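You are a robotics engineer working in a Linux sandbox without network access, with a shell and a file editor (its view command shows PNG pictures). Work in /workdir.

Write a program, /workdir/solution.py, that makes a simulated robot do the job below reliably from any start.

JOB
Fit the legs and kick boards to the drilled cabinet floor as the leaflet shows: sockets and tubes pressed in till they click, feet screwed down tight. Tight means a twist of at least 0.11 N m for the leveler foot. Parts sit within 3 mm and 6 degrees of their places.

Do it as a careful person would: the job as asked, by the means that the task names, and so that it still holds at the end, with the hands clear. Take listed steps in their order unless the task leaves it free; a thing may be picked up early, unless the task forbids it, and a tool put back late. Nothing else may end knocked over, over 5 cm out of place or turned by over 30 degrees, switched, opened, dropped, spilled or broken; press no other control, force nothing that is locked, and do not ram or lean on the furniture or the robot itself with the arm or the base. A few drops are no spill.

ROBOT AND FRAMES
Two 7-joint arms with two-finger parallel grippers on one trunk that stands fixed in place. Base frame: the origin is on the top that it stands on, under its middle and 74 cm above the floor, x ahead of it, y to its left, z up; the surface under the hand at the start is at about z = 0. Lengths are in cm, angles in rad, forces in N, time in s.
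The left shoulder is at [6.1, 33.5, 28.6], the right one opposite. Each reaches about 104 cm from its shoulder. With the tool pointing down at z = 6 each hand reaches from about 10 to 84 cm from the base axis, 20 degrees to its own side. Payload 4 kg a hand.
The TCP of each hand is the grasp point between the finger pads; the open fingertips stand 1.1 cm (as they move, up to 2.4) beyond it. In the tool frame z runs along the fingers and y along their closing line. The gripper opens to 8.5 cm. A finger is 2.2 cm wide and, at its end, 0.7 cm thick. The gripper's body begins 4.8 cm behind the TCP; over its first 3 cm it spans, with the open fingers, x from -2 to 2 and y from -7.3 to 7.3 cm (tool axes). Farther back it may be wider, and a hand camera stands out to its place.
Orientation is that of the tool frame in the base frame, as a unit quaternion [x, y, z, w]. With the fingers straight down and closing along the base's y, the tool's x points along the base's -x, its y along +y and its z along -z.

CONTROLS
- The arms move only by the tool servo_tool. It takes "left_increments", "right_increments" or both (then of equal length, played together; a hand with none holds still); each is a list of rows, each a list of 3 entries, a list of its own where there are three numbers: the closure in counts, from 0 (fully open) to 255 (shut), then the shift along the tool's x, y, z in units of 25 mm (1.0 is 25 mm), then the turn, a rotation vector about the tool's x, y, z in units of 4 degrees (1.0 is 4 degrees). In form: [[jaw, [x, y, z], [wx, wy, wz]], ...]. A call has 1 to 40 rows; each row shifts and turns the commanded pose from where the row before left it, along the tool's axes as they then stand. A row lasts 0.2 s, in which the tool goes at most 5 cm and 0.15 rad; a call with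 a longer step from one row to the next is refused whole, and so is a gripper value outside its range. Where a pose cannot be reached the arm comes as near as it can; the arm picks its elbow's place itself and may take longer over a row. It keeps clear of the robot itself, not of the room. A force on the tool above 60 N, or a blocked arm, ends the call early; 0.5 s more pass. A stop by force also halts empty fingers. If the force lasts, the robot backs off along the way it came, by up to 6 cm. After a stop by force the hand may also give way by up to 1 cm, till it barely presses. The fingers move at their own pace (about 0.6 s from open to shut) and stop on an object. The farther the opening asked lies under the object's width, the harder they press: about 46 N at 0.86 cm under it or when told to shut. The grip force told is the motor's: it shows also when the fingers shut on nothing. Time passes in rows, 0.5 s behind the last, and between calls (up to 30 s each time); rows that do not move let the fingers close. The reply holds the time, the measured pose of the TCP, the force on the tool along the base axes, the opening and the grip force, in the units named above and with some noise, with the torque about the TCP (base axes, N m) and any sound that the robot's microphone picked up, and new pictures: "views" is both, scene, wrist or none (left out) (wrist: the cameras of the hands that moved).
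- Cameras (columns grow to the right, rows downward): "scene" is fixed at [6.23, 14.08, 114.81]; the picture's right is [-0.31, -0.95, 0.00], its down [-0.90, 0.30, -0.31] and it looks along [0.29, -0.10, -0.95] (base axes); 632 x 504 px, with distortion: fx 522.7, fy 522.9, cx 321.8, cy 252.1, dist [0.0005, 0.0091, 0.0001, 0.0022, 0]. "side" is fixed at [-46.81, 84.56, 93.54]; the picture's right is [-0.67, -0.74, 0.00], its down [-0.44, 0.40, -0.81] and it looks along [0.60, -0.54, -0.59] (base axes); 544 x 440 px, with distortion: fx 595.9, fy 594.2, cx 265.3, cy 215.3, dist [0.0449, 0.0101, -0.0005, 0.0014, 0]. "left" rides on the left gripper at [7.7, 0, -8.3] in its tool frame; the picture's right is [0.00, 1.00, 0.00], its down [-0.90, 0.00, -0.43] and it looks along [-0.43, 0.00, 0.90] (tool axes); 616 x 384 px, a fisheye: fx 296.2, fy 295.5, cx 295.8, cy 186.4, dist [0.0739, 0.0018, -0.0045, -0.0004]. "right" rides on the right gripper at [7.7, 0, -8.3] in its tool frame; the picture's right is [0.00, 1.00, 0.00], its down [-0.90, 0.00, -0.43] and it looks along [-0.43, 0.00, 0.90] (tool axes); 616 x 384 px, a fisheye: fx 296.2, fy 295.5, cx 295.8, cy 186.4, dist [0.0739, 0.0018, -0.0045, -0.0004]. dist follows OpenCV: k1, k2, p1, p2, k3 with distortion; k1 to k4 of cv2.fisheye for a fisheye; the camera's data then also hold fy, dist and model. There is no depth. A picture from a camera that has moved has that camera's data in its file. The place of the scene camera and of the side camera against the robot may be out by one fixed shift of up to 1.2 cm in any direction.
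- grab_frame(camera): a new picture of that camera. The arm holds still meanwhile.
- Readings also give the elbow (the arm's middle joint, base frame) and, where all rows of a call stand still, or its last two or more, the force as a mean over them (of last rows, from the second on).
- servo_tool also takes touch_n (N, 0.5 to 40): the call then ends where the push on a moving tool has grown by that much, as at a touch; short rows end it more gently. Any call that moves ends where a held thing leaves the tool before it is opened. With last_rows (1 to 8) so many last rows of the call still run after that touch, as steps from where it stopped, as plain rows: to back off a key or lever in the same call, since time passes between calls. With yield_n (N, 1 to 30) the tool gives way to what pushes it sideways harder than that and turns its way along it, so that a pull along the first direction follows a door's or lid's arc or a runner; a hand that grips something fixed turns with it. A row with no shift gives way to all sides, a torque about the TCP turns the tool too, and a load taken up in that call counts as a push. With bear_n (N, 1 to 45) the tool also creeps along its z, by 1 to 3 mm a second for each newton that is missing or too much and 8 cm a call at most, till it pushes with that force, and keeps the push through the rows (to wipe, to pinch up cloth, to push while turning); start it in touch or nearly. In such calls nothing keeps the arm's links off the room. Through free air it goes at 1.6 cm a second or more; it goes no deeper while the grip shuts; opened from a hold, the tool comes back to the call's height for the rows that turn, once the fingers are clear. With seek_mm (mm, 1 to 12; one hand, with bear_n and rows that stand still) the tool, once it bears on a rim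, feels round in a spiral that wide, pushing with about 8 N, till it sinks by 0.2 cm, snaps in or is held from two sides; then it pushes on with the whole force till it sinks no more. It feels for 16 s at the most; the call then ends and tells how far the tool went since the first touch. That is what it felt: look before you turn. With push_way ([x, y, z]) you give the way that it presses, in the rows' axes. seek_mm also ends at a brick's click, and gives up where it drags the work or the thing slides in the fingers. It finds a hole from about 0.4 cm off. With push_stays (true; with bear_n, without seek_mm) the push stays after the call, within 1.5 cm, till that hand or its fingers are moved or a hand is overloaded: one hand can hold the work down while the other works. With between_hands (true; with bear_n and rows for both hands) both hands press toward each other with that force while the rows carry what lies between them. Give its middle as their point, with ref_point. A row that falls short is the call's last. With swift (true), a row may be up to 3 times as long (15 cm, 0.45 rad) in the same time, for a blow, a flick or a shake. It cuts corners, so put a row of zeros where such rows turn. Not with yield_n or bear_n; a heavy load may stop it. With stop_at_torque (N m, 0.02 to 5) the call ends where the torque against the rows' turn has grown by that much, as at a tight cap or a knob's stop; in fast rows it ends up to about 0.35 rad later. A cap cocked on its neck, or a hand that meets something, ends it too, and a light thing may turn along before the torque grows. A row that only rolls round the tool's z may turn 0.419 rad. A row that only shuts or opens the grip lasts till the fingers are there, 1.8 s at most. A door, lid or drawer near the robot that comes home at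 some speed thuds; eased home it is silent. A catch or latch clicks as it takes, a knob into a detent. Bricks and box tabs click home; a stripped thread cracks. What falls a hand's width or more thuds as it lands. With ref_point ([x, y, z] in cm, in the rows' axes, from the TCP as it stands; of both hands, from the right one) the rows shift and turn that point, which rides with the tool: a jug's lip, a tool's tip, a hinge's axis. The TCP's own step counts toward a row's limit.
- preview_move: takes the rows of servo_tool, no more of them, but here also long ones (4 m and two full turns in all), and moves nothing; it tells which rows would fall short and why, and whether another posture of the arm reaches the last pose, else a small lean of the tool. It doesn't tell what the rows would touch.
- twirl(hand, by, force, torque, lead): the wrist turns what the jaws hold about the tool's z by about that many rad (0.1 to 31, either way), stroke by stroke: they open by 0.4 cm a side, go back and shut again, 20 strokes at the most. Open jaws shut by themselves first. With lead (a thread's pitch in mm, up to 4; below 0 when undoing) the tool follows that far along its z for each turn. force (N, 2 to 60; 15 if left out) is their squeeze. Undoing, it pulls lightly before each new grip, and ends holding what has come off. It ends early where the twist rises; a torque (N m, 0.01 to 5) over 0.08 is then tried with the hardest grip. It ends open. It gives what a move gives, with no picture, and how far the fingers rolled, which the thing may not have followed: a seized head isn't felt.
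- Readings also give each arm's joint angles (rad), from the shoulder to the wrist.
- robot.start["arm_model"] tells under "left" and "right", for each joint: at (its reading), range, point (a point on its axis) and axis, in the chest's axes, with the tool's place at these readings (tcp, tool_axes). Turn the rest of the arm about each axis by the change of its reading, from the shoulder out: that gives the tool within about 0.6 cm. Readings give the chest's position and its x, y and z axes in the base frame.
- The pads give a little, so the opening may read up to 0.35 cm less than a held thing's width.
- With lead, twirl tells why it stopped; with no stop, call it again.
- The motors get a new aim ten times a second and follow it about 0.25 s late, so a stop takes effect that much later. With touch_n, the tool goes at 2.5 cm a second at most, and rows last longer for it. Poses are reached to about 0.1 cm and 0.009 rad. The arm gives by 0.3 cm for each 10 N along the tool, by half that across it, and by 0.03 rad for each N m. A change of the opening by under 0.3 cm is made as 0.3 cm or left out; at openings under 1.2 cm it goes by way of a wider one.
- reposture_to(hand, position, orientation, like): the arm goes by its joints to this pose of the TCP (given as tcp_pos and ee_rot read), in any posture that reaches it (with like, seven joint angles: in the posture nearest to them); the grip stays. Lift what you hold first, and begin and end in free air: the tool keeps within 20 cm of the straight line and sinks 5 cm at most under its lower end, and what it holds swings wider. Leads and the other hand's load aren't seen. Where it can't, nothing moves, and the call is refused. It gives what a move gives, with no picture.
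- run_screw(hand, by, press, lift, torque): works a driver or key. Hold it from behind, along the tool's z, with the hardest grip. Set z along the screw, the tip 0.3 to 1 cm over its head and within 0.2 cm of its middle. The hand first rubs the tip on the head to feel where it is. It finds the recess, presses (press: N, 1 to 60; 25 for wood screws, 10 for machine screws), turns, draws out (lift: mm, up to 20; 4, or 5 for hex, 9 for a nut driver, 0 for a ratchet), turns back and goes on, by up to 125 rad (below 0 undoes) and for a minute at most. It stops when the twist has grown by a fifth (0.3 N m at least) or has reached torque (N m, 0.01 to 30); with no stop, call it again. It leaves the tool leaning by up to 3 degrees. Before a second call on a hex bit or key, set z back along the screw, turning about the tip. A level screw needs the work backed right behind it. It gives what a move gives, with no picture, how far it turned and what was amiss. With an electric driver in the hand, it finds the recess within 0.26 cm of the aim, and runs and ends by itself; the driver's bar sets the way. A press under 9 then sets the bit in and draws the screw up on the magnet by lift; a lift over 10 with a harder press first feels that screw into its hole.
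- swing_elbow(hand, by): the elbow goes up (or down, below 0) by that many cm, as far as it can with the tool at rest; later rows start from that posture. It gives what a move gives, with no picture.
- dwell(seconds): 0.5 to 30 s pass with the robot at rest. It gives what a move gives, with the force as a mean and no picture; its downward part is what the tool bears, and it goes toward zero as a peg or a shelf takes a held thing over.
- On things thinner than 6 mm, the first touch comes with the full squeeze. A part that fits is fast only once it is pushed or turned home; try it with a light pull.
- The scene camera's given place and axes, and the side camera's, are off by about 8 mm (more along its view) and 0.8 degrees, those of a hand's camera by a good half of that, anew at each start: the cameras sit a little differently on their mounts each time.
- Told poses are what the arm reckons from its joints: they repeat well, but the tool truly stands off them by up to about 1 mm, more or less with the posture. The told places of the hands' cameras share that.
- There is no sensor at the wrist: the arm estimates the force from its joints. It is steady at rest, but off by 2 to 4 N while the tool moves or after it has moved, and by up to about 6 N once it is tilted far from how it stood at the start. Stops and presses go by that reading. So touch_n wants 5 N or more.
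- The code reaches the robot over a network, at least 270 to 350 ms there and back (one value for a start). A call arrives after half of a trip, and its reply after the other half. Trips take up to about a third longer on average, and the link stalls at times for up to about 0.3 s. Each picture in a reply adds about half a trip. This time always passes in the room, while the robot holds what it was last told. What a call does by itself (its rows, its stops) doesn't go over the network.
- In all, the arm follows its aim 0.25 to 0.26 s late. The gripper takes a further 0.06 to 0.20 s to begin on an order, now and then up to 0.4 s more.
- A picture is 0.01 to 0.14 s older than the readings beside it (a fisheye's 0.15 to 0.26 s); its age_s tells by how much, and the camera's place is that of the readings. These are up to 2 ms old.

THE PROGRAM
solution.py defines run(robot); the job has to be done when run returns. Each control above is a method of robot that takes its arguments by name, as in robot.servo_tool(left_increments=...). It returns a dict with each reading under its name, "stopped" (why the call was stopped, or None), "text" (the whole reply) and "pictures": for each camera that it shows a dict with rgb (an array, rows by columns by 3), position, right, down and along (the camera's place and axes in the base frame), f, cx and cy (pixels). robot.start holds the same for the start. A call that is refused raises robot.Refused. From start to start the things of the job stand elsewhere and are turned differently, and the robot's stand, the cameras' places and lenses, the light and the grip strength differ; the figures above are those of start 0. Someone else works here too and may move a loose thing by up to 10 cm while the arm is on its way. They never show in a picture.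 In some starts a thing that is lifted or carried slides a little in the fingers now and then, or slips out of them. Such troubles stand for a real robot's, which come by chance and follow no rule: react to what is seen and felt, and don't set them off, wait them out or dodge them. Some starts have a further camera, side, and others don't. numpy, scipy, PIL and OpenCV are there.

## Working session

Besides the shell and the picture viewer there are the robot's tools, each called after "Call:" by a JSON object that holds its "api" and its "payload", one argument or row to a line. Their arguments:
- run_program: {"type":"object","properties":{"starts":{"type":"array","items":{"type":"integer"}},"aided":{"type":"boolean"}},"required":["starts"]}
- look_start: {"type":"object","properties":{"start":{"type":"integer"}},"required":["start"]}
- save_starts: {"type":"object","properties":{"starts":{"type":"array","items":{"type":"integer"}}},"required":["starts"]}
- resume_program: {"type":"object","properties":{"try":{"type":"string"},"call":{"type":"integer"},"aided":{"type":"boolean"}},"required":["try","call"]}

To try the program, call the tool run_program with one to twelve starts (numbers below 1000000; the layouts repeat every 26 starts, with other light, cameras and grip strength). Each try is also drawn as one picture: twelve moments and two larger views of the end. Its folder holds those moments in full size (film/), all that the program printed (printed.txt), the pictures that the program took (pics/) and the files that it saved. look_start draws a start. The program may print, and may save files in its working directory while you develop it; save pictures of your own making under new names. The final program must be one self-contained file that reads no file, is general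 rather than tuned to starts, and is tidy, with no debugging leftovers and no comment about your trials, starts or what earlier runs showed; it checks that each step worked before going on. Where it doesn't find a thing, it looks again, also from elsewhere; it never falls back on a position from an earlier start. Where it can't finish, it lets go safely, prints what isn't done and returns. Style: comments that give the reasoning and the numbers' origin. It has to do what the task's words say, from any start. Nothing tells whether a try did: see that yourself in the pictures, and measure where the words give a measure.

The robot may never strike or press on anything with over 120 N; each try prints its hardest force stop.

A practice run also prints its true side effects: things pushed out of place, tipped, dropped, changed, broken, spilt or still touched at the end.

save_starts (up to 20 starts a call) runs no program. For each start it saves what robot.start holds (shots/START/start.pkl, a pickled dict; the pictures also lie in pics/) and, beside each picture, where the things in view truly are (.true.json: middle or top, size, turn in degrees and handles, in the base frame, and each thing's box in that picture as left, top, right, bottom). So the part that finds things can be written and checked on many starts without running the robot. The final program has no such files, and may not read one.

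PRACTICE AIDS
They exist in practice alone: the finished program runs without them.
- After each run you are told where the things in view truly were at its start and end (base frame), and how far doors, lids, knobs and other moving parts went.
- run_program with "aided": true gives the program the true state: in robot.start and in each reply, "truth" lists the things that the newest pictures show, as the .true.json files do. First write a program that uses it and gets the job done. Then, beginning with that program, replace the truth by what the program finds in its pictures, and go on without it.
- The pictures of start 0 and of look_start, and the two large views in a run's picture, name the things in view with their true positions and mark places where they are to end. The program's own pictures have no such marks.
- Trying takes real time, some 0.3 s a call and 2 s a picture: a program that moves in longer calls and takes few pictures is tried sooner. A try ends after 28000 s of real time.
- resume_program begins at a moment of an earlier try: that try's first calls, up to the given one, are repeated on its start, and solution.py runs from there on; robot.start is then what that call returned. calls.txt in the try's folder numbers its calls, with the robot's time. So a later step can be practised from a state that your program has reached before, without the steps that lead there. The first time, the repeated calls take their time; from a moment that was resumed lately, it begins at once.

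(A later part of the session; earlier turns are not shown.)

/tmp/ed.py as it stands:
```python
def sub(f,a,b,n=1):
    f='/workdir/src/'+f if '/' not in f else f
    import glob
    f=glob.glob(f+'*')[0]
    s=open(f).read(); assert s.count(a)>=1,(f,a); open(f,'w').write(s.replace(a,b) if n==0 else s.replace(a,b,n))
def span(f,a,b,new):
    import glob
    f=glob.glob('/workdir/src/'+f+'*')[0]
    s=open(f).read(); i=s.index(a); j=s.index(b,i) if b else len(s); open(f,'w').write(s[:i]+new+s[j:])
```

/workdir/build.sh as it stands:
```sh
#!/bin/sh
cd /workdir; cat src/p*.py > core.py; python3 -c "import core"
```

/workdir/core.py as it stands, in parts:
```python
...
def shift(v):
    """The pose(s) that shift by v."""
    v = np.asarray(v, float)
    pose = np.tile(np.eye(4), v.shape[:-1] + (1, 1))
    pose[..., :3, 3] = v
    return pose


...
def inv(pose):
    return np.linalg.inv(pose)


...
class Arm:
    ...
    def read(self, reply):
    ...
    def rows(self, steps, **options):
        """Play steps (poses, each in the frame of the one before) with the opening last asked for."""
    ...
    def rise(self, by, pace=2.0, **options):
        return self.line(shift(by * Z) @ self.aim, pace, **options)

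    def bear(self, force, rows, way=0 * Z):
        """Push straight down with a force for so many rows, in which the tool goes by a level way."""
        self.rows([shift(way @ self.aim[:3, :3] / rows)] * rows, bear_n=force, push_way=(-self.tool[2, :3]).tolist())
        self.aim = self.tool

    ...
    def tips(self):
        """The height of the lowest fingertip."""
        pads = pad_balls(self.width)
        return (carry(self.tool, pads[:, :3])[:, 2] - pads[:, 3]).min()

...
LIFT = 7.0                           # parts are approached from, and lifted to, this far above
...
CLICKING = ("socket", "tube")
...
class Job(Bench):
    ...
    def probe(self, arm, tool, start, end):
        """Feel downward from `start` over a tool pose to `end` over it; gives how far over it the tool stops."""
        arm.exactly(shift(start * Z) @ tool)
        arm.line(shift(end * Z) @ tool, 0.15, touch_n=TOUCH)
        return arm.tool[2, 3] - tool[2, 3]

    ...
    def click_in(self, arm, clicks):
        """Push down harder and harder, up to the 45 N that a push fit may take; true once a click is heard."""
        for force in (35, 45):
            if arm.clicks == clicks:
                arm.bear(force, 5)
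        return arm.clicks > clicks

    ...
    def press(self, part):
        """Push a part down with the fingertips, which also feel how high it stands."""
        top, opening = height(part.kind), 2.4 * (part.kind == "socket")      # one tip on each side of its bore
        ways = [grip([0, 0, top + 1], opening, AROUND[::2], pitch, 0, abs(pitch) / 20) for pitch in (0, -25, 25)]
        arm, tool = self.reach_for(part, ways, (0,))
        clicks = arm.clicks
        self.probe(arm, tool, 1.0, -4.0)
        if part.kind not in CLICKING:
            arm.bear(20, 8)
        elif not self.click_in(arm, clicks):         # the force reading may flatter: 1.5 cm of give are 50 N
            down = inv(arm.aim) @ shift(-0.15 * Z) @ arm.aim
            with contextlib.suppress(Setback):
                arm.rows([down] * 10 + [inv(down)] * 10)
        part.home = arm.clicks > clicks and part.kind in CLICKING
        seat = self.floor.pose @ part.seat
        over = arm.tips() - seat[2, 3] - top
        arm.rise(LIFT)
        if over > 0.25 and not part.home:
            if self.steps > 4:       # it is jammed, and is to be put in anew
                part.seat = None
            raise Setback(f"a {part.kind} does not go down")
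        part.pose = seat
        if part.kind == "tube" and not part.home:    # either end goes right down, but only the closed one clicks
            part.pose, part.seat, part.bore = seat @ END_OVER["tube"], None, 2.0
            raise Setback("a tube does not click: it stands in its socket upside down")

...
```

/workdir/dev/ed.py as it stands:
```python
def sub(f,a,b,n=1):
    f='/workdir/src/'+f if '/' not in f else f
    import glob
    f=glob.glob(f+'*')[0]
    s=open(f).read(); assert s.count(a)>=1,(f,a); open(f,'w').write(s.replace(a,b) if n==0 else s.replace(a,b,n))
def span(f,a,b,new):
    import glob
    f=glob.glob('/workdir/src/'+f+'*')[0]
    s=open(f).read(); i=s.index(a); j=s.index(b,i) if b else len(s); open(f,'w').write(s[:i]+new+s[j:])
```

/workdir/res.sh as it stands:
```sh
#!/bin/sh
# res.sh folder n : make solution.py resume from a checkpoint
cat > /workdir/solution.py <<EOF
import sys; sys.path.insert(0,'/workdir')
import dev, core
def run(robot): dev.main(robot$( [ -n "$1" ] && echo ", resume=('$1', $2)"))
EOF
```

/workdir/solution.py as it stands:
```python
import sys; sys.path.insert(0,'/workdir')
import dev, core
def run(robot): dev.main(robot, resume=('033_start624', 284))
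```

```bash
cd /workdir; awk '/== checkpoint 284/,/== checkpoint .* long board/' runs/034_start624/log.txt | cut -c1-200 | grep -v "^ *#[0-9]* [0-9]*s . repos" | head -120
```

```text
== checkpoint 284 tube t 0 cpu 1
> step tube
  > press tube
    #285 661s R servo1  at [19.26 12.42 16.54] off [-0.    0.03  0.02] F [ 0.3 -1.1 -1.9] w 4.24 q   
    #287 look 0 right
    floor True floor [26.17  2.29  0.98] tilt 0.1 sc 0.70 ERR [ 0.07 -0.01  0.08] ttilt 0 dyaw -0.2 change [0.   0.04 0.1 ] [0.16 0.01 0.02]
    over 0.51 askew 0.0 tube [19.04 12.07  7.46] tilt 0.1 sc 0.50 ERR [ 0.04 -0.03  0.56] ttilt 180
    ends 0.51 -> 0.47 [19.04 12.07  7.46] [ 0. -0.  1.]
    #288 665s R servo1  at [19.08 12.04 22.27] off [-0.04  0.   -0.03] F [-0.4 -0.3  0. ] w 0.0 q   
    #289 668s R servo12 {'touch_n': 12} at [19.08 12.04 16.44] off [-0.03  0.03  0.04] F [-0.2  0.   1. ] w 0.0 q   
    #290 673s R servo34 {'touch_n': 6} at [19.05 12.02 13.8 ] off [-0.    0.05 -2.32] F [-0.8 -1.   1.2] w 0.0 q  stopped in row 21 (right hand): TOUCH; the commanded pose now lies on the row's line, 
    #291 675s R servo5 {'bear_n': 35} at [19.07 12.2  13.81] off [-0.02 -0.18 -0.01] F [-2.8 -9.1 36.1] w 0.0 q   
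    #292 677s R servo5 {'bear_n': 45} at [19.07 12.19 13.8 ] off [0.   0.01 0.01] F [ -3.4 -11.1  45.1] w 0.0 q   
    !! SETBACK stopped in row 7 (right hand): the force on the tool passed its limit at 63 N (the readings are from after the stop); the commanded pose is now the measured one
    #294 681s R servo4  at [19.07 12.27 20.81] off [ 0.01  0.03 -0.02] F [-0.2 -0.5 -1.4] w 0.0 q   
    !! SETBACK a tube does not click: it stands in its socket upside down
> recover
  #295 682s R servo4  at [19.09 12.2  27.79] off [0.01 0.05 0.02] F [ 0.  -0.9 -0.9] w 0.0 q   
  > review 
    #296 684s R servo1  at [19.1  12.21 27.78] off [-0.    0.04  0.03] F [-0.8 -1.2 -1.3] w 5.24 q   
    #298 look 1 right
    #300 look 2 right
    #303 look 3 right
    floor True floor [26.16  2.24  0.9 ] tilt 0.0 sc 0.70 ERR [ 0.06 -0.06 -0.  ] ttilt 0 dyaw -0.2 change [-0.01 -0.06 -0.08] [-0.09 -0.02 -0.05]
    part connector [36.9  23.83  4.46] tilt 0.0 sc 0.62 ERR [ 0.   -0.07 -0.04] ttilt 0 dyaw 0.9 moved [0.02 0.01 0.  ]
    ends 2.00 -> 2.08 [19.04 12.06  6.91] [-0.01 -0.   -1.  ]
    ends 2.08 -> 2.15 [19.04 12.06  6.91] [-0.01 -0.   -1.  ]
    ends 2.15 -> 2.19 [19.04 12.06  6.91] [-0.01 -0.   -1.  ]
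    part tube [19.04 12.06  6.91] tilt 179.5 sc 0.50 ERR [ 0.04 -0.04  0.01] ttilt 180 moved [ 0.    0.   -0.03]
    short board [37.45 30.16  4.4 ] tilt 0.0 sc 0.55 ERR [-0.05 -0.04 -0.1 ] ttilt 0 dyaw -0.1
    long board [35.35 45.55  4.47] tilt 0.0 sc 0.51 ERR [-0.05  0.05 -0.03] ttilt 0 dyaw -0.2
    connector [36.9  23.83  4.46] tilt 0.0 sc 0.62 ERR [ 0.   -0.07 -0.04] ttilt 0 dyaw 0.9
    tube [19.04 12.06  6.91] tilt 179.5 sc 0.50 ERR [ 0.04 -0.04  0.01] ttilt 180
    foot [  8.21 -10.25   1.64] tilt 0.5 sc 0.68 ERR [ 0.01 -0.15 -0.06] ttilt 0
    foot [ 45.25 -30.8    1.68] tilt 2.2 sc 0.70 ERR [ 0.05  0.   -0.02] ttilt 4
    foot [ 54.99 -39.79   1.78] tilt 0.8 sc 0.73 ERR [-0.01  0.11  0.08] ttilt 0
    foot [ 24.47 -47.42   1.75] tilt 0.3 sc 0.66 ERR [-0.03 -0.12  0.05] ttilt 0
== checkpoint 303 tube t 699.9 cpu 3
> step tube
  > check_ends tube
  > choose tube
    plan right cost 5.7 grip 0.5 [19.04 12.06  6.91] -> [26.16  2.24  3.2 ] STAGE tilt 90 z [-0.49  0.51 -0.7 ] [-0.71  0.   -0.71] open 5.4 4.199999999999999
  > come_for 
    #304 706s R servo1  at [12.48 11.73 26.29] off [ 0.03 -0.01 -0.03] F [-0.1 -0.8  1.2] w 5.24 q   
    #306 look 4 right
    part tube [18.96 11.99  6.88] tilt 178.6 sc 0.48 ERR [-0.04 -0.11 -0.02] ttilt 180 moved [-0.07 -0.07 -0.04]
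  > pick_up  
    #307 718s R servo8 {'touch_n': 12} at [19.84 11.03 10.92] off [ 0.03  0.01 -0.03] F [-2.4 -1.1  1.5] w 5.24 q   
    #308 721s R servo8 {'touch_n': 8} at [19.78 11.04  7.42] off [ 0.09 -0.01 -0.03] F [-0.6 -0.1  0.7] w 5.24 q   
    #309 723s R servo1  at [19.8  11.04  7.46] off [ 0.07 -0.01 -0.07] F [-0.2  0.3  1.3] w 2.76 q   
    #310 725s R servo4  at [19.81 10.99 14.48] off [ 0.06  0.04 -0.09] F [-1.1 -0.2 -2.4] w 2.76 q   
  > set_down right tube 
    #313 look 5 right
    load tube [26.11  2.22  7.15] tilt 90.2 sc 0.69 ERR [ 0.01  0.02 -0.05] ttilt 91 change [-0.08 -0.03  0.  ] [ 0.  -0.1  0. ]
    #314 741s R servo6 {'touch_n': 10} at [26.63  2.25  5.55] off [ 0.03  0.03 -0.02] F [-1.   0.2 -0.3] w 2.76 q   
    #315 744s R servo17 {'touch_n': 6} at [26.69  2.28  4.62] off [-0.03 -0.   -1.59] F [-0.7 -0.4  1.1] w 2.76 q  stopped in row 10 (right hand): TOUCH; the commanded pose now lies on the row's line,
    #316 746s R servo1  at [26.69  2.28  4.61] off [0.   0.   0.01] F [-0.8 -0.5  0.2] w 4.24 q   
    #317 747s R servo4  at [26.67  2.35 11.63] off [ 0.02 -0.04 -0.01] F [-1.5 -1.  -0.4] w 4.24 q   
== checkpoint 317 tube t 747.3 cpu 6
> step tube
  > check_ends tube
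  > choose tube
    plan right cost 2.9 grip 0.5 [26.18  2.24  3.29] -> [19.03 12.02  6.85] seat tilt 0 z [ 0.5  -0.   -0.87] [-0.73  0.46 -0.5 ] open 5.4 4.199999999999999
  > come_for 
    #318 749s R servo1  at [26.67  2.35 11.62] off [ 0.02 -0.04 -0.  ] F [-1.4 -1.1 -0.2] w 5.44 q   
    #321 look 6 right
    ends 2.19 -> 3.17 [25.97  2.4   3.27] [-1.   -0.    0.02]
    part tube [25.97  2.4   3.27] tilt 88.7 sc 0.51 ERR [-0.13 -0.    0.07] ttilt 90 moved [-0.21  0.16 -0.02]
  > pick_up  
    #322 759s R servo7 {'touch_n': 12} at [24.29  2.33  8.3 ] off [ 0.01  0.07 -0.01] F [-0.1  0.1  1. ] w 5.44 q   
    #323 761s R servo8 {'touch_n': 8} at [24.26  2.33  4.78] off [0.04 0.07 0.01] F [-0.6 -0.2  0.5] w 5.44 q   
    #324 763s R servo1  at [24.28  2.42  4.82] off [ 0.02 -0.02 -0.03] F [-0.5 -0.3 -0.2] w 2.76 q   
    #325 764s R servo4  at [24.28  2.37 11.84] off [ 0.02  0.03 -0.05] F [-0.2  0.  -0.6] w 2.76 q   
  > insert right  
    #328 look 7 right
    floor True floor [26.16  2.27  0.9 ] tilt 0.0 sc 0.57 ERR [ 0.06 -0.03 -0.  ] ttilt 0 dyaw -0.0 change [ 0.    0.03 -0.  ] [ 0.04 -0.01  0.16]
    load tube [19.1  12.01 11.29] tilt 0.8 sc 0.76 ERR [0.1  0.01 0.19] ttilt 1 change [-0.05  0.06 -0.02] [ 0.3 -0.8  0.6]
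    #329 773s R servo3 {'touch_n': 12} at [20.16 11.2  11.63] off [ 0.06 -0.01 -0.03] F [-1.7 -1.6  0.3] w 2.76 q   
    #330 776s R servo10 {'touch_n': 6} at [20.27 11.23 10.17] off [-0.05 -0.04 -0.07] F [-1.3 -0.4  1.1] w 2.76 q   
    #331 778s R servo5 {'touch_n': 8} at [20.26 11.25  8.89] off [-0.04 -0.06 -0.69] F [-0.7 -1.2  1.7] w 2.76 q  stopped in row 5 (right hand): TOUCH; the commanded pose now lies on the row's line, a
    #332 780s R servo5 {'bear_n': 35} at [20.32 11.17  8.75] off [-0.06  0.08  0.14] F [ 0.7 -4.1 33.6] w 2.76 q   heard: snap
    #333 782s R servo1  at [20.32 11.16  8.74] off [0.   0.01 0.01] F [-0.9  0.1  1.5] w 4.24 q   
    #334 784s R servo4  at [20.06 11.18 14.26] off [ 0.22 -0.07  1.49] F [-1.9  0.4 -1. ] w 4.24 q   
    #335 785s R servo1  at [20.32 11.15 15.74] off [-0.04 -0.04  0.01] F [-2.2  0.  -1.5] w 4.24 q   
    #336 look 8 right
    floor True floor [26.11  2.27  0.88] tilt 0.0 sc 0.74 ERR [ 0.01 -0.03 -0.02] ttilt 0 dyaw -0.0 change [-0.05 -0.   -0.02] [-0.03  0.01  0.04]
== checkpoint 336 long board t 785.0 cpu 8
```

```bash
cd /workdir; awk '/== checkpoint 147/,/== checkpoint 226/' runs/033_start624/log.txt | cut -c1-190 | grep -E "load|plan|part|SETBACK|touch_n': 6|checkpoint" | head -70; grep -h "load " runs/02[4-8]*/log.txt runs/03*/log.txt | grep -v "> " | awk '{print $2}' | sort | uniq -c
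```

```text
== checkpoint 147 tube t 394.4 cpu 40
    plan right cost 2.4 grip 0.5 [45.76  0.31  1.4 ] -> [18.31 -6.94  6.82] seat tilt 0 z [ 0.52 -0.47 -0.71] [-0.63 -0.33 -0.71] open 5.4 4.199999999999999
    part tube [45.74  0.23  1.42] tilt 89.6 sc 0.65 ERR [-0.06 -0.07  0.02] ttilt 90 moved [-0.01 -0.08  0.03]
    load tube [18.71 -6.84 11.62] tilt 0.5 sc 0.63 ERR [0.41 0.16 0.22] ttilt 1 change [ 0.11  0.13 -0.45] [ 0.   0.2 -0.2]
    #160 428s R servo10 {'touch_n': 6} at [19.07 -6.44 11.53] off [-0.04 -0.01 -1.39] F [-1.2  0.4  1.3] w 2.81 q  stopped in row 4 (right hand): TOUCH; the commanded pose now lies on the ro
    load tube [18.27 -6.97  9.93] tilt 0.2 sc 0.62 ERR [0.47 0.13 0.23] ttilt 0 change [-0.03  0.   -0.02] [-0.  0.  0.]
    #164 433s R servo11 {'touch_n': 6} at [19.05 -6.42 11.5 ] off [-0.01 -0.02 -1.41] F [-0.5  0.1  0.1] w 2.81 q  stopped in row 4 (right hand): TOUCH; the commanded pose now lies on the ro
    load tube [18.31 -6.91  9.88] tilt 0.4 sc 0.67 ERR [0.51 0.09 0.18] ttilt 0 change [0.11 0.01 0.  ] [ 0.2  0.2 -0.2]
    #168 438s R servo10 {'touch_n': 6} at [19.01 -6.48 11.49] off [ 0.08  0.05 -1.31] F [-0.4 -1.1  1.1] w 2.81 q  stopped in row 4 (right hand): TOUCH; the commanded pose now lies on the ro
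    load tube [18.36 -7.    9.96] tilt 0.5 sc 0.65 ERR [0.56 0.1  0.16] ttilt 0 change [ 0.    0.04 -0.01] [ 0.   0.1 -0. ]
    #172 442s R servo10 {'touch_n': 6} at [18.96 -6.26 11.51] off [-0.06 -0.06 -1.34] F [-0.7  0.2  0.2] w 2.81 q  stopped in row 5 (right hand): TOUCH; the commanded pose now lies on the ro
    load tube [18.27 -6.83  9.92] tilt 0.4 sc 0.63 ERR [0.57 0.07 0.22] ttilt 1 change [-0.    0.01  0.  ] [ 0.2  0.  -0.2]
    #176 447s R servo10 {'touch_n': 6} at [18.83 -6.56 11.5 ] off [ 0.03  0.02 -1.33] F [-1.5 -0.4  1.2] w 2.81 q  stopped in row 4 (right hand): TOUCH; the commanded pose now lies on the ro
    load tube [18.16 -7.12  9.95] tilt 0.5 sc 0.61 ERR [0.56 0.08 0.15] ttilt 1 change [ 0.01 -0.    0.03] [ 0.1 -0.3 -0.1]
    #180 452s R servo10 {'touch_n': 6} at [19.02 -6.31 11.51] off [ 0.02  0.02 -1.3 ] F [-1.4 -0.4  1. ] w 2.81 q  stopped in row 5 (right hand): TOUCH; the commanded pose now lies on the ro
    load tube [18.32 -6.89  9.92] tilt 0.0 sc 0.63 ERR [0.52 0.11 0.22] ttilt 1 change [-0.02 -0.03 -0.01] [ 0.1  0.  -0. ]
    #184 456s R servo10 {'touch_n': 6} at [18.91 -6.42 11.5 ] off [-0.08 -0.01 -1.32] F [-1.2 -0.3  1.2] w 2.81 q  stopped in row 4 (right hand): TOUCH; the commanded pose now lies on the ro
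    load tube [18.2  -7.    9.97] tilt 0.1 sc 0.64 ERR [0.5  0.1  0.17] ttilt 1 change [ 0.    0.01 -0.01] [-0.   0.1  0. ]
    #188 461s R servo10 {'touch_n': 6} at [18.96 -6.55 11.51] off [ 0.07 -0.01 -1.34] F [-1.3  0.6  0.6] w 2.81 q  stopped in row 4 (right hand): TOUCH; the commanded pose now lies on the ro
    load tube [18.31 -7.11  9.93] tilt 0.4 sc 0.64 ERR [0.51 0.09 0.23] ttilt 0 change [-0.02  0.02 -0.03] [-0.1  0.1  0.1]
    #192 466s R servo11 {'touch_n': 6} at [19.27 -6.37 11.22] off [-0.05 -0.07 -1.07] F [ 0.6  1.5 -0.2] w 2.81 q  stopped in row 6 (right hand): TOUCH; the commanded pose now lies on the ro
    load tube [18.55 -7.01  9.86] tilt 0.3 sc 0.65 ERR [0.55 0.09 0.26] ttilt 0 change [ 0.   -0.02  0.  ] [-0.1 -0.1  0.1]
    #197 472s R servo11 {'touch_n': 6} at [18.82 -6.18 11.5 ] off [-0.01 -0.02 -1.35] F [-2.  -0.5  0.8] w 2.81 q  stopped in row 4 (right hand): TOUCH; the commanded pose now lies on the ro
    load tube [18.12 -6.74  9.95] tilt 0.3 sc 0.67 ERR [0.52 0.06 0.25] ttilt 1 change [-0.   -0.04 -0.01] [-0.  -0.   0.1]
    #201 477s R servo10 {'touch_n': 6} at [18.89 -6.69 11.49] off [-0.06 -0.02 -1.34] F [-1.8 -0.5  1. ] w 2.81 q  stopped in row 4 (right hand): TOUCH; the commanded pose now lies on the ro
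    load tube [18.04 -7.26  9.84] tilt 0.4 sc 0.71 ERR [0.34 0.04 0.14] ttilt 1 change [-0.03  0.01  0.15] [ 0.2 -0.  -0.2]
    #205 483s R servo11 {'touch_n': 6} at [19.26 -6.2  11.22] off [-0.06  0.02 -0.98] F [ 0.6  0.4 -0.2] w 2.81 q  stopped in row 7 (right hand): TOUCH; the commanded pose now lies on the ro
    load tube [18.38 -6.79  9.91] tilt 0.3 sc 0.62 ERR [0.38 0.11 0.11] ttilt 0 change [0.04 0.01 0.02] [-0.1 -0.1  0.1]
    #210 489s R servo11 {'touch_n': 6} at [18.81 -6.38 11.51] off [-0.02 -0.03 -1.24] F [-1.2 -1.1  0.7] w 2.81 q  stopped in row 5 (right hand): TOUCH; the commanded pose now lies on the ro
    load tube [18.   -6.97  9.98] tilt 0.2 sc 0.62 ERR [0.4  0.03 0.18] ttilt 1 change [-0.03  0.   -0.02] [ 0.   0.1 -0. ]
    #214 494s R servo10 {'touch_n': 6} at [19.17 -6.68 11.5 ] off [ 0.03  0.06 -1.27] F [-1.7  0.   1.5] w 2.81 q  stopped in row 5 (right hand): TOUCH; the commanded pose now lies on the ro
    !! SETBACK a tube does not go in
== checkpoint 216 tube t 496.7 cpu 43
      load tube [18.01 -7.16 11.08] tilt 0.3 sc 0.69 ERR [ 0.11  0.04 -0.02] ttilt 0 change [-0.13 -0.01  0.34] [-0.1  0.1  0.1]
      #220 504s R servo10 {'touch_n': 6} at [18.92 -5.76 10.45] off [-0.04 -0.03 -0.03] F [-1.2  0.1  0.8] w 2.81 q   
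== checkpoint 226 tube t 512.1 cpu 43
     13 connector
    219 foot
     12 long
     11 short
     56 socket
     89 tube
```

```bash
cd /workdir; python3 - <<'EOF'
exec(open('/workdir/dev/ed.py').read())
span('p7','''        clicks = arm.clicks
        self.probe(arm, tool, 1.0, -4.0)''','''        if over > 0.25 and not part.home:''','''        clicks, seat = arm.clicks, self.floor.pose @ part.seat
        self.probe(arm, tool, 1.0, -4.0)
        if part.kind not in CLICKING:
            arm.bear(20, 8)
        elif not self.click_in(arm, clicks) and arm.tips() > seat[2, 3] + top + 0.12:
            # It still stands on its catch, 0.2 cm high. The force reading may flatter: 1.5 cm of give are 50 N.
            down = inv(arm.aim) @ shift(-0.15 * Z) @ arm.aim
            with contextlib.suppress(Setback):
                arm.rows([down] * 10 + [inv(down)] * 10)
        part.home = arm.clicks > clicks and part.kind in CLICKING
        over = arm.tips() - seat[2, 3] - top
        arm.rise(LIFT)
''')
EOF
./build.sh; grep -n "def press" -A30 core.py; ./res.sh 033_start624 263
```

```text
2282:    def press(self, part):
2283-        """Push a part down with the fingertips, which also feel how high it stands."""
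2284-        top, opening = height(part.kind), 2.4 * (part.kind == "socket")      # one tip on each side of its bore
2285-        ways = [grip([0, 0, top + 1], opening, AROUND[::2], pitch, 0, abs(pitch) / 20) for pitch in (0, -25, 25)]
2286-        arm, tool = self.reach_for(part, ways, (0,))
2287-        clicks, seat = arm.clicks, self.floor.pose @ part.seat
2288-        self.probe(arm, tool, 1.0, -4.0)
2289-        if part.kind not in CLICKING:
2290-            arm.bear(20, 8)
2291-        elif not self.click_in(arm, clicks) and arm.tips() > seat[2, 3] + top + 0.12:
2292-            # It still stands on its catch, 0.2 cm high. The force reading may flatter: 1.5 cm of give are 50 N.
2293-            down = inv(arm.aim) @ shift(-0.15 * Z) @ arm.aim
2294-            with contextlib.suppress(Setback):
2295-                arm.rows([down] * 10 + [inv(down)] * 10)
2296-        part.home = arm.clicks > clicks and part.kind in CLICKING
2297-        over = arm.tips() - seat[2, 3] - top
2298-        arm.rise(LIFT)
2299-        if over > 0.25 and not part.home:
2300-            if self.steps > 4:       # it is jammed, and is to be put in anew
2301-                part.seat = None
2302-            raise Setback(f"a {part.kind} does not go down")
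2303-        part.pose = seat
2304-        if part.kind == "tube" and not part.home:    # either end goes right down, but only the closed one clicks
2305-            part.pose, part.seat, part.bore = seat @ END_OVER["tube"], None, 2.0
2306-            raise Setback("a tube does not click: it stands in its socket upside down")
2307-
2308-    def close_up(self, connector):
2309-        """Slide both boards home in the connector's channels, which squares it.
2310-
2311-        Each mm between a board's end and the core lets the connector turn by 2.5 degrees more.
2312-        """
```

Call:
{"api": "resume_program", "payload": {
  "try": "033_start624",
  "call": 263,
  "aided": true
}}

```text
start 624: the program ran to its end; ended at 1551 s after 241 calls; force stops 0; side effects: none; picture: runs/035_start624/film.png
truly, at the start (base frame, cm): drilled cabinet floor middle [26.2, 2.4, 0.9], turned 88.0 degrees; long kick board middle [35.4, 45.5, 4.5], turned -36.0 degrees; short kick board middle [37.5, 30.2, 4.5], turned 180.0 degrees; corner connector middle [36.9, 23.9, 4.5], turned -124.0 degrees; leveler socket middle [25.3, -22.6, 2.2], turned 46.0 degrees; leveler socket middle [35.7, -42.6, 2.1], turned 89.0 degrees; leveler socket middle [41.8, -19.5, 2.3], turned -90.0 degrees; leveler socket middle [50.4, -19.5, 2.3], turned -90.0 degrees; leveler tube middle [5.1, -20.8, 1.4], turned -64.0 degrees; leveler tube middle [45.8, 0.3, 1.4], turned 138.0 degrees; leveler tube middle [45.9, -41.3, 1.4], turned -36.0 degrees; leveler tube middle [53.8, -31.4, 4.6], turned 49.0 degrees; leveler foot middle [55.0, -39.9, 1.7], turned -106.0 degrees; leveler foot middle [45.2, -30.8, 1.7], turned 144.0 degrees; leveler foot middle [8.2, -10.1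, 1.7], turned -164.0 degrees; leveler foot middle [24.5, -47.3, 1.7], turned 69.0 degrees
truly, at the end (base frame, cm): drilled cabinet floor middle [26.4, 1.9, 0.9], turned 88.0 degrees; long kick board middle [35.5, 2.9, 6.3], turned 88.0 degrees; short kick board middle [24.8, -9.1, 6.3], turned -2.0 degrees; corner connector middle [37.0, -11.4, 6.3], turned 91.0 degrees; leveler socket middle [33.6, -7.8, 2.7], turned 113.0 degrees; leveler socket middle [18.6, -7.4, 2.7], turned -168.0 degrees; leveler socket middle [19.2, 11.6, 2.7], turned -50.0 degrees; leveler socket middle [34.2, 11.2, 2.7], turned -3.0 degrees; leveler tube middle [19.2, 11.6, 6.9], turned 173.0 degrees; leveler tube middle [18.6, -7.4, 6.9], turned 58.0 degrees; leveler tube middle [34.2, 11.2, 6.9], turned -32.0 degrees; leveler tube middle [33.6, -7.8, 6.9], turned 152.0 degrees; leveler foot middle [33.6, -7.8, 11.6], turned -50.0 degrees; leveler foot middle [19.2, 11.6, 11.6], turned -100.0 degrees; leveler foot middle [34.2, 11.2, 11.6], turned -57.0 degrees; leveler foot middle [18.6, -7.4, 11.6], turned 93.0 degrees
t 1550.3 calls 504 cpu 21
```

```bash
cd /workdir; grep -E "ends|plan|SETBACK|checkpoint" runs/035_start624/log.txt | head -14 | cut -c1-170; cp core.py solution.py; cp core.py v/solution_v3.py; python3 -c "
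import ast;ast.parse(open('solution.py').read())
for s in (650,669,670,672,675,651,653,656,658,662,665,668): print(s,s%26)"; awk 'length>120' solution.py | wc -l
```

```text
== checkpoint 263 tube t 0 cpu 1
  > check_ends tube
    plan right cost 1.3 grip 0.0 [48.02 15.    4.72] -> [19.04 12.08  6.8 ] seat tilt 0 z [-0.  0. -1.] [-0. -0. -1.] open 5.4 4.199999999999999
    ends 0.20 -> 0.04 [48.19 15.01  4.7 ] [-0.01  0.   -1.  ]
== checkpoint 268 tube t 628.8 cpu 1
  > check_ends tube
    ends 0.04 -> 0.24 [48.06 14.99  4.71] [ 0.01 -0.01 -1.  ]
    plan right cost 5.9 grip 0.5 [48.06 14.99  4.71] -> [26.17  2.29  3.16] STAGE tilt 90 z [-0.23  0.83 -0.51] [ 0.5  -0.   -0.87] open 5.4 4.199999999999999
    ends 0.24 -> 0.46 [48.06 15.1   4.72] [ 0.   -0.02 -1.  ]
== checkpoint 286 tube t 676.3 cpu 5
  > check_ends tube
    plan right cost 2.9 grip 0.5 [26.23  2.35  3.17] -> [19.04 12.08  6.8 ] seat tilt 0 z [-0.5  -0.   -0.87] [ 0.87 -0.03 -0.5 ] open 5.4 4.199999999999999
== checkpoint 305 long board t 715.3 cpu 6
    plan left cost 1.8 grip 0.0 [33.96 43.66  4.47] -> [37.6   3.02  6.28] seat tilt 0 z [-0.  0. -1.] [ 0. -0. -1.] open 3.8 2.5999999999999996
650 0
669 19
670 20
672 22
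675 25
651 1
653 3
656 6
658 8
662 12
665 15
668 18
0
```

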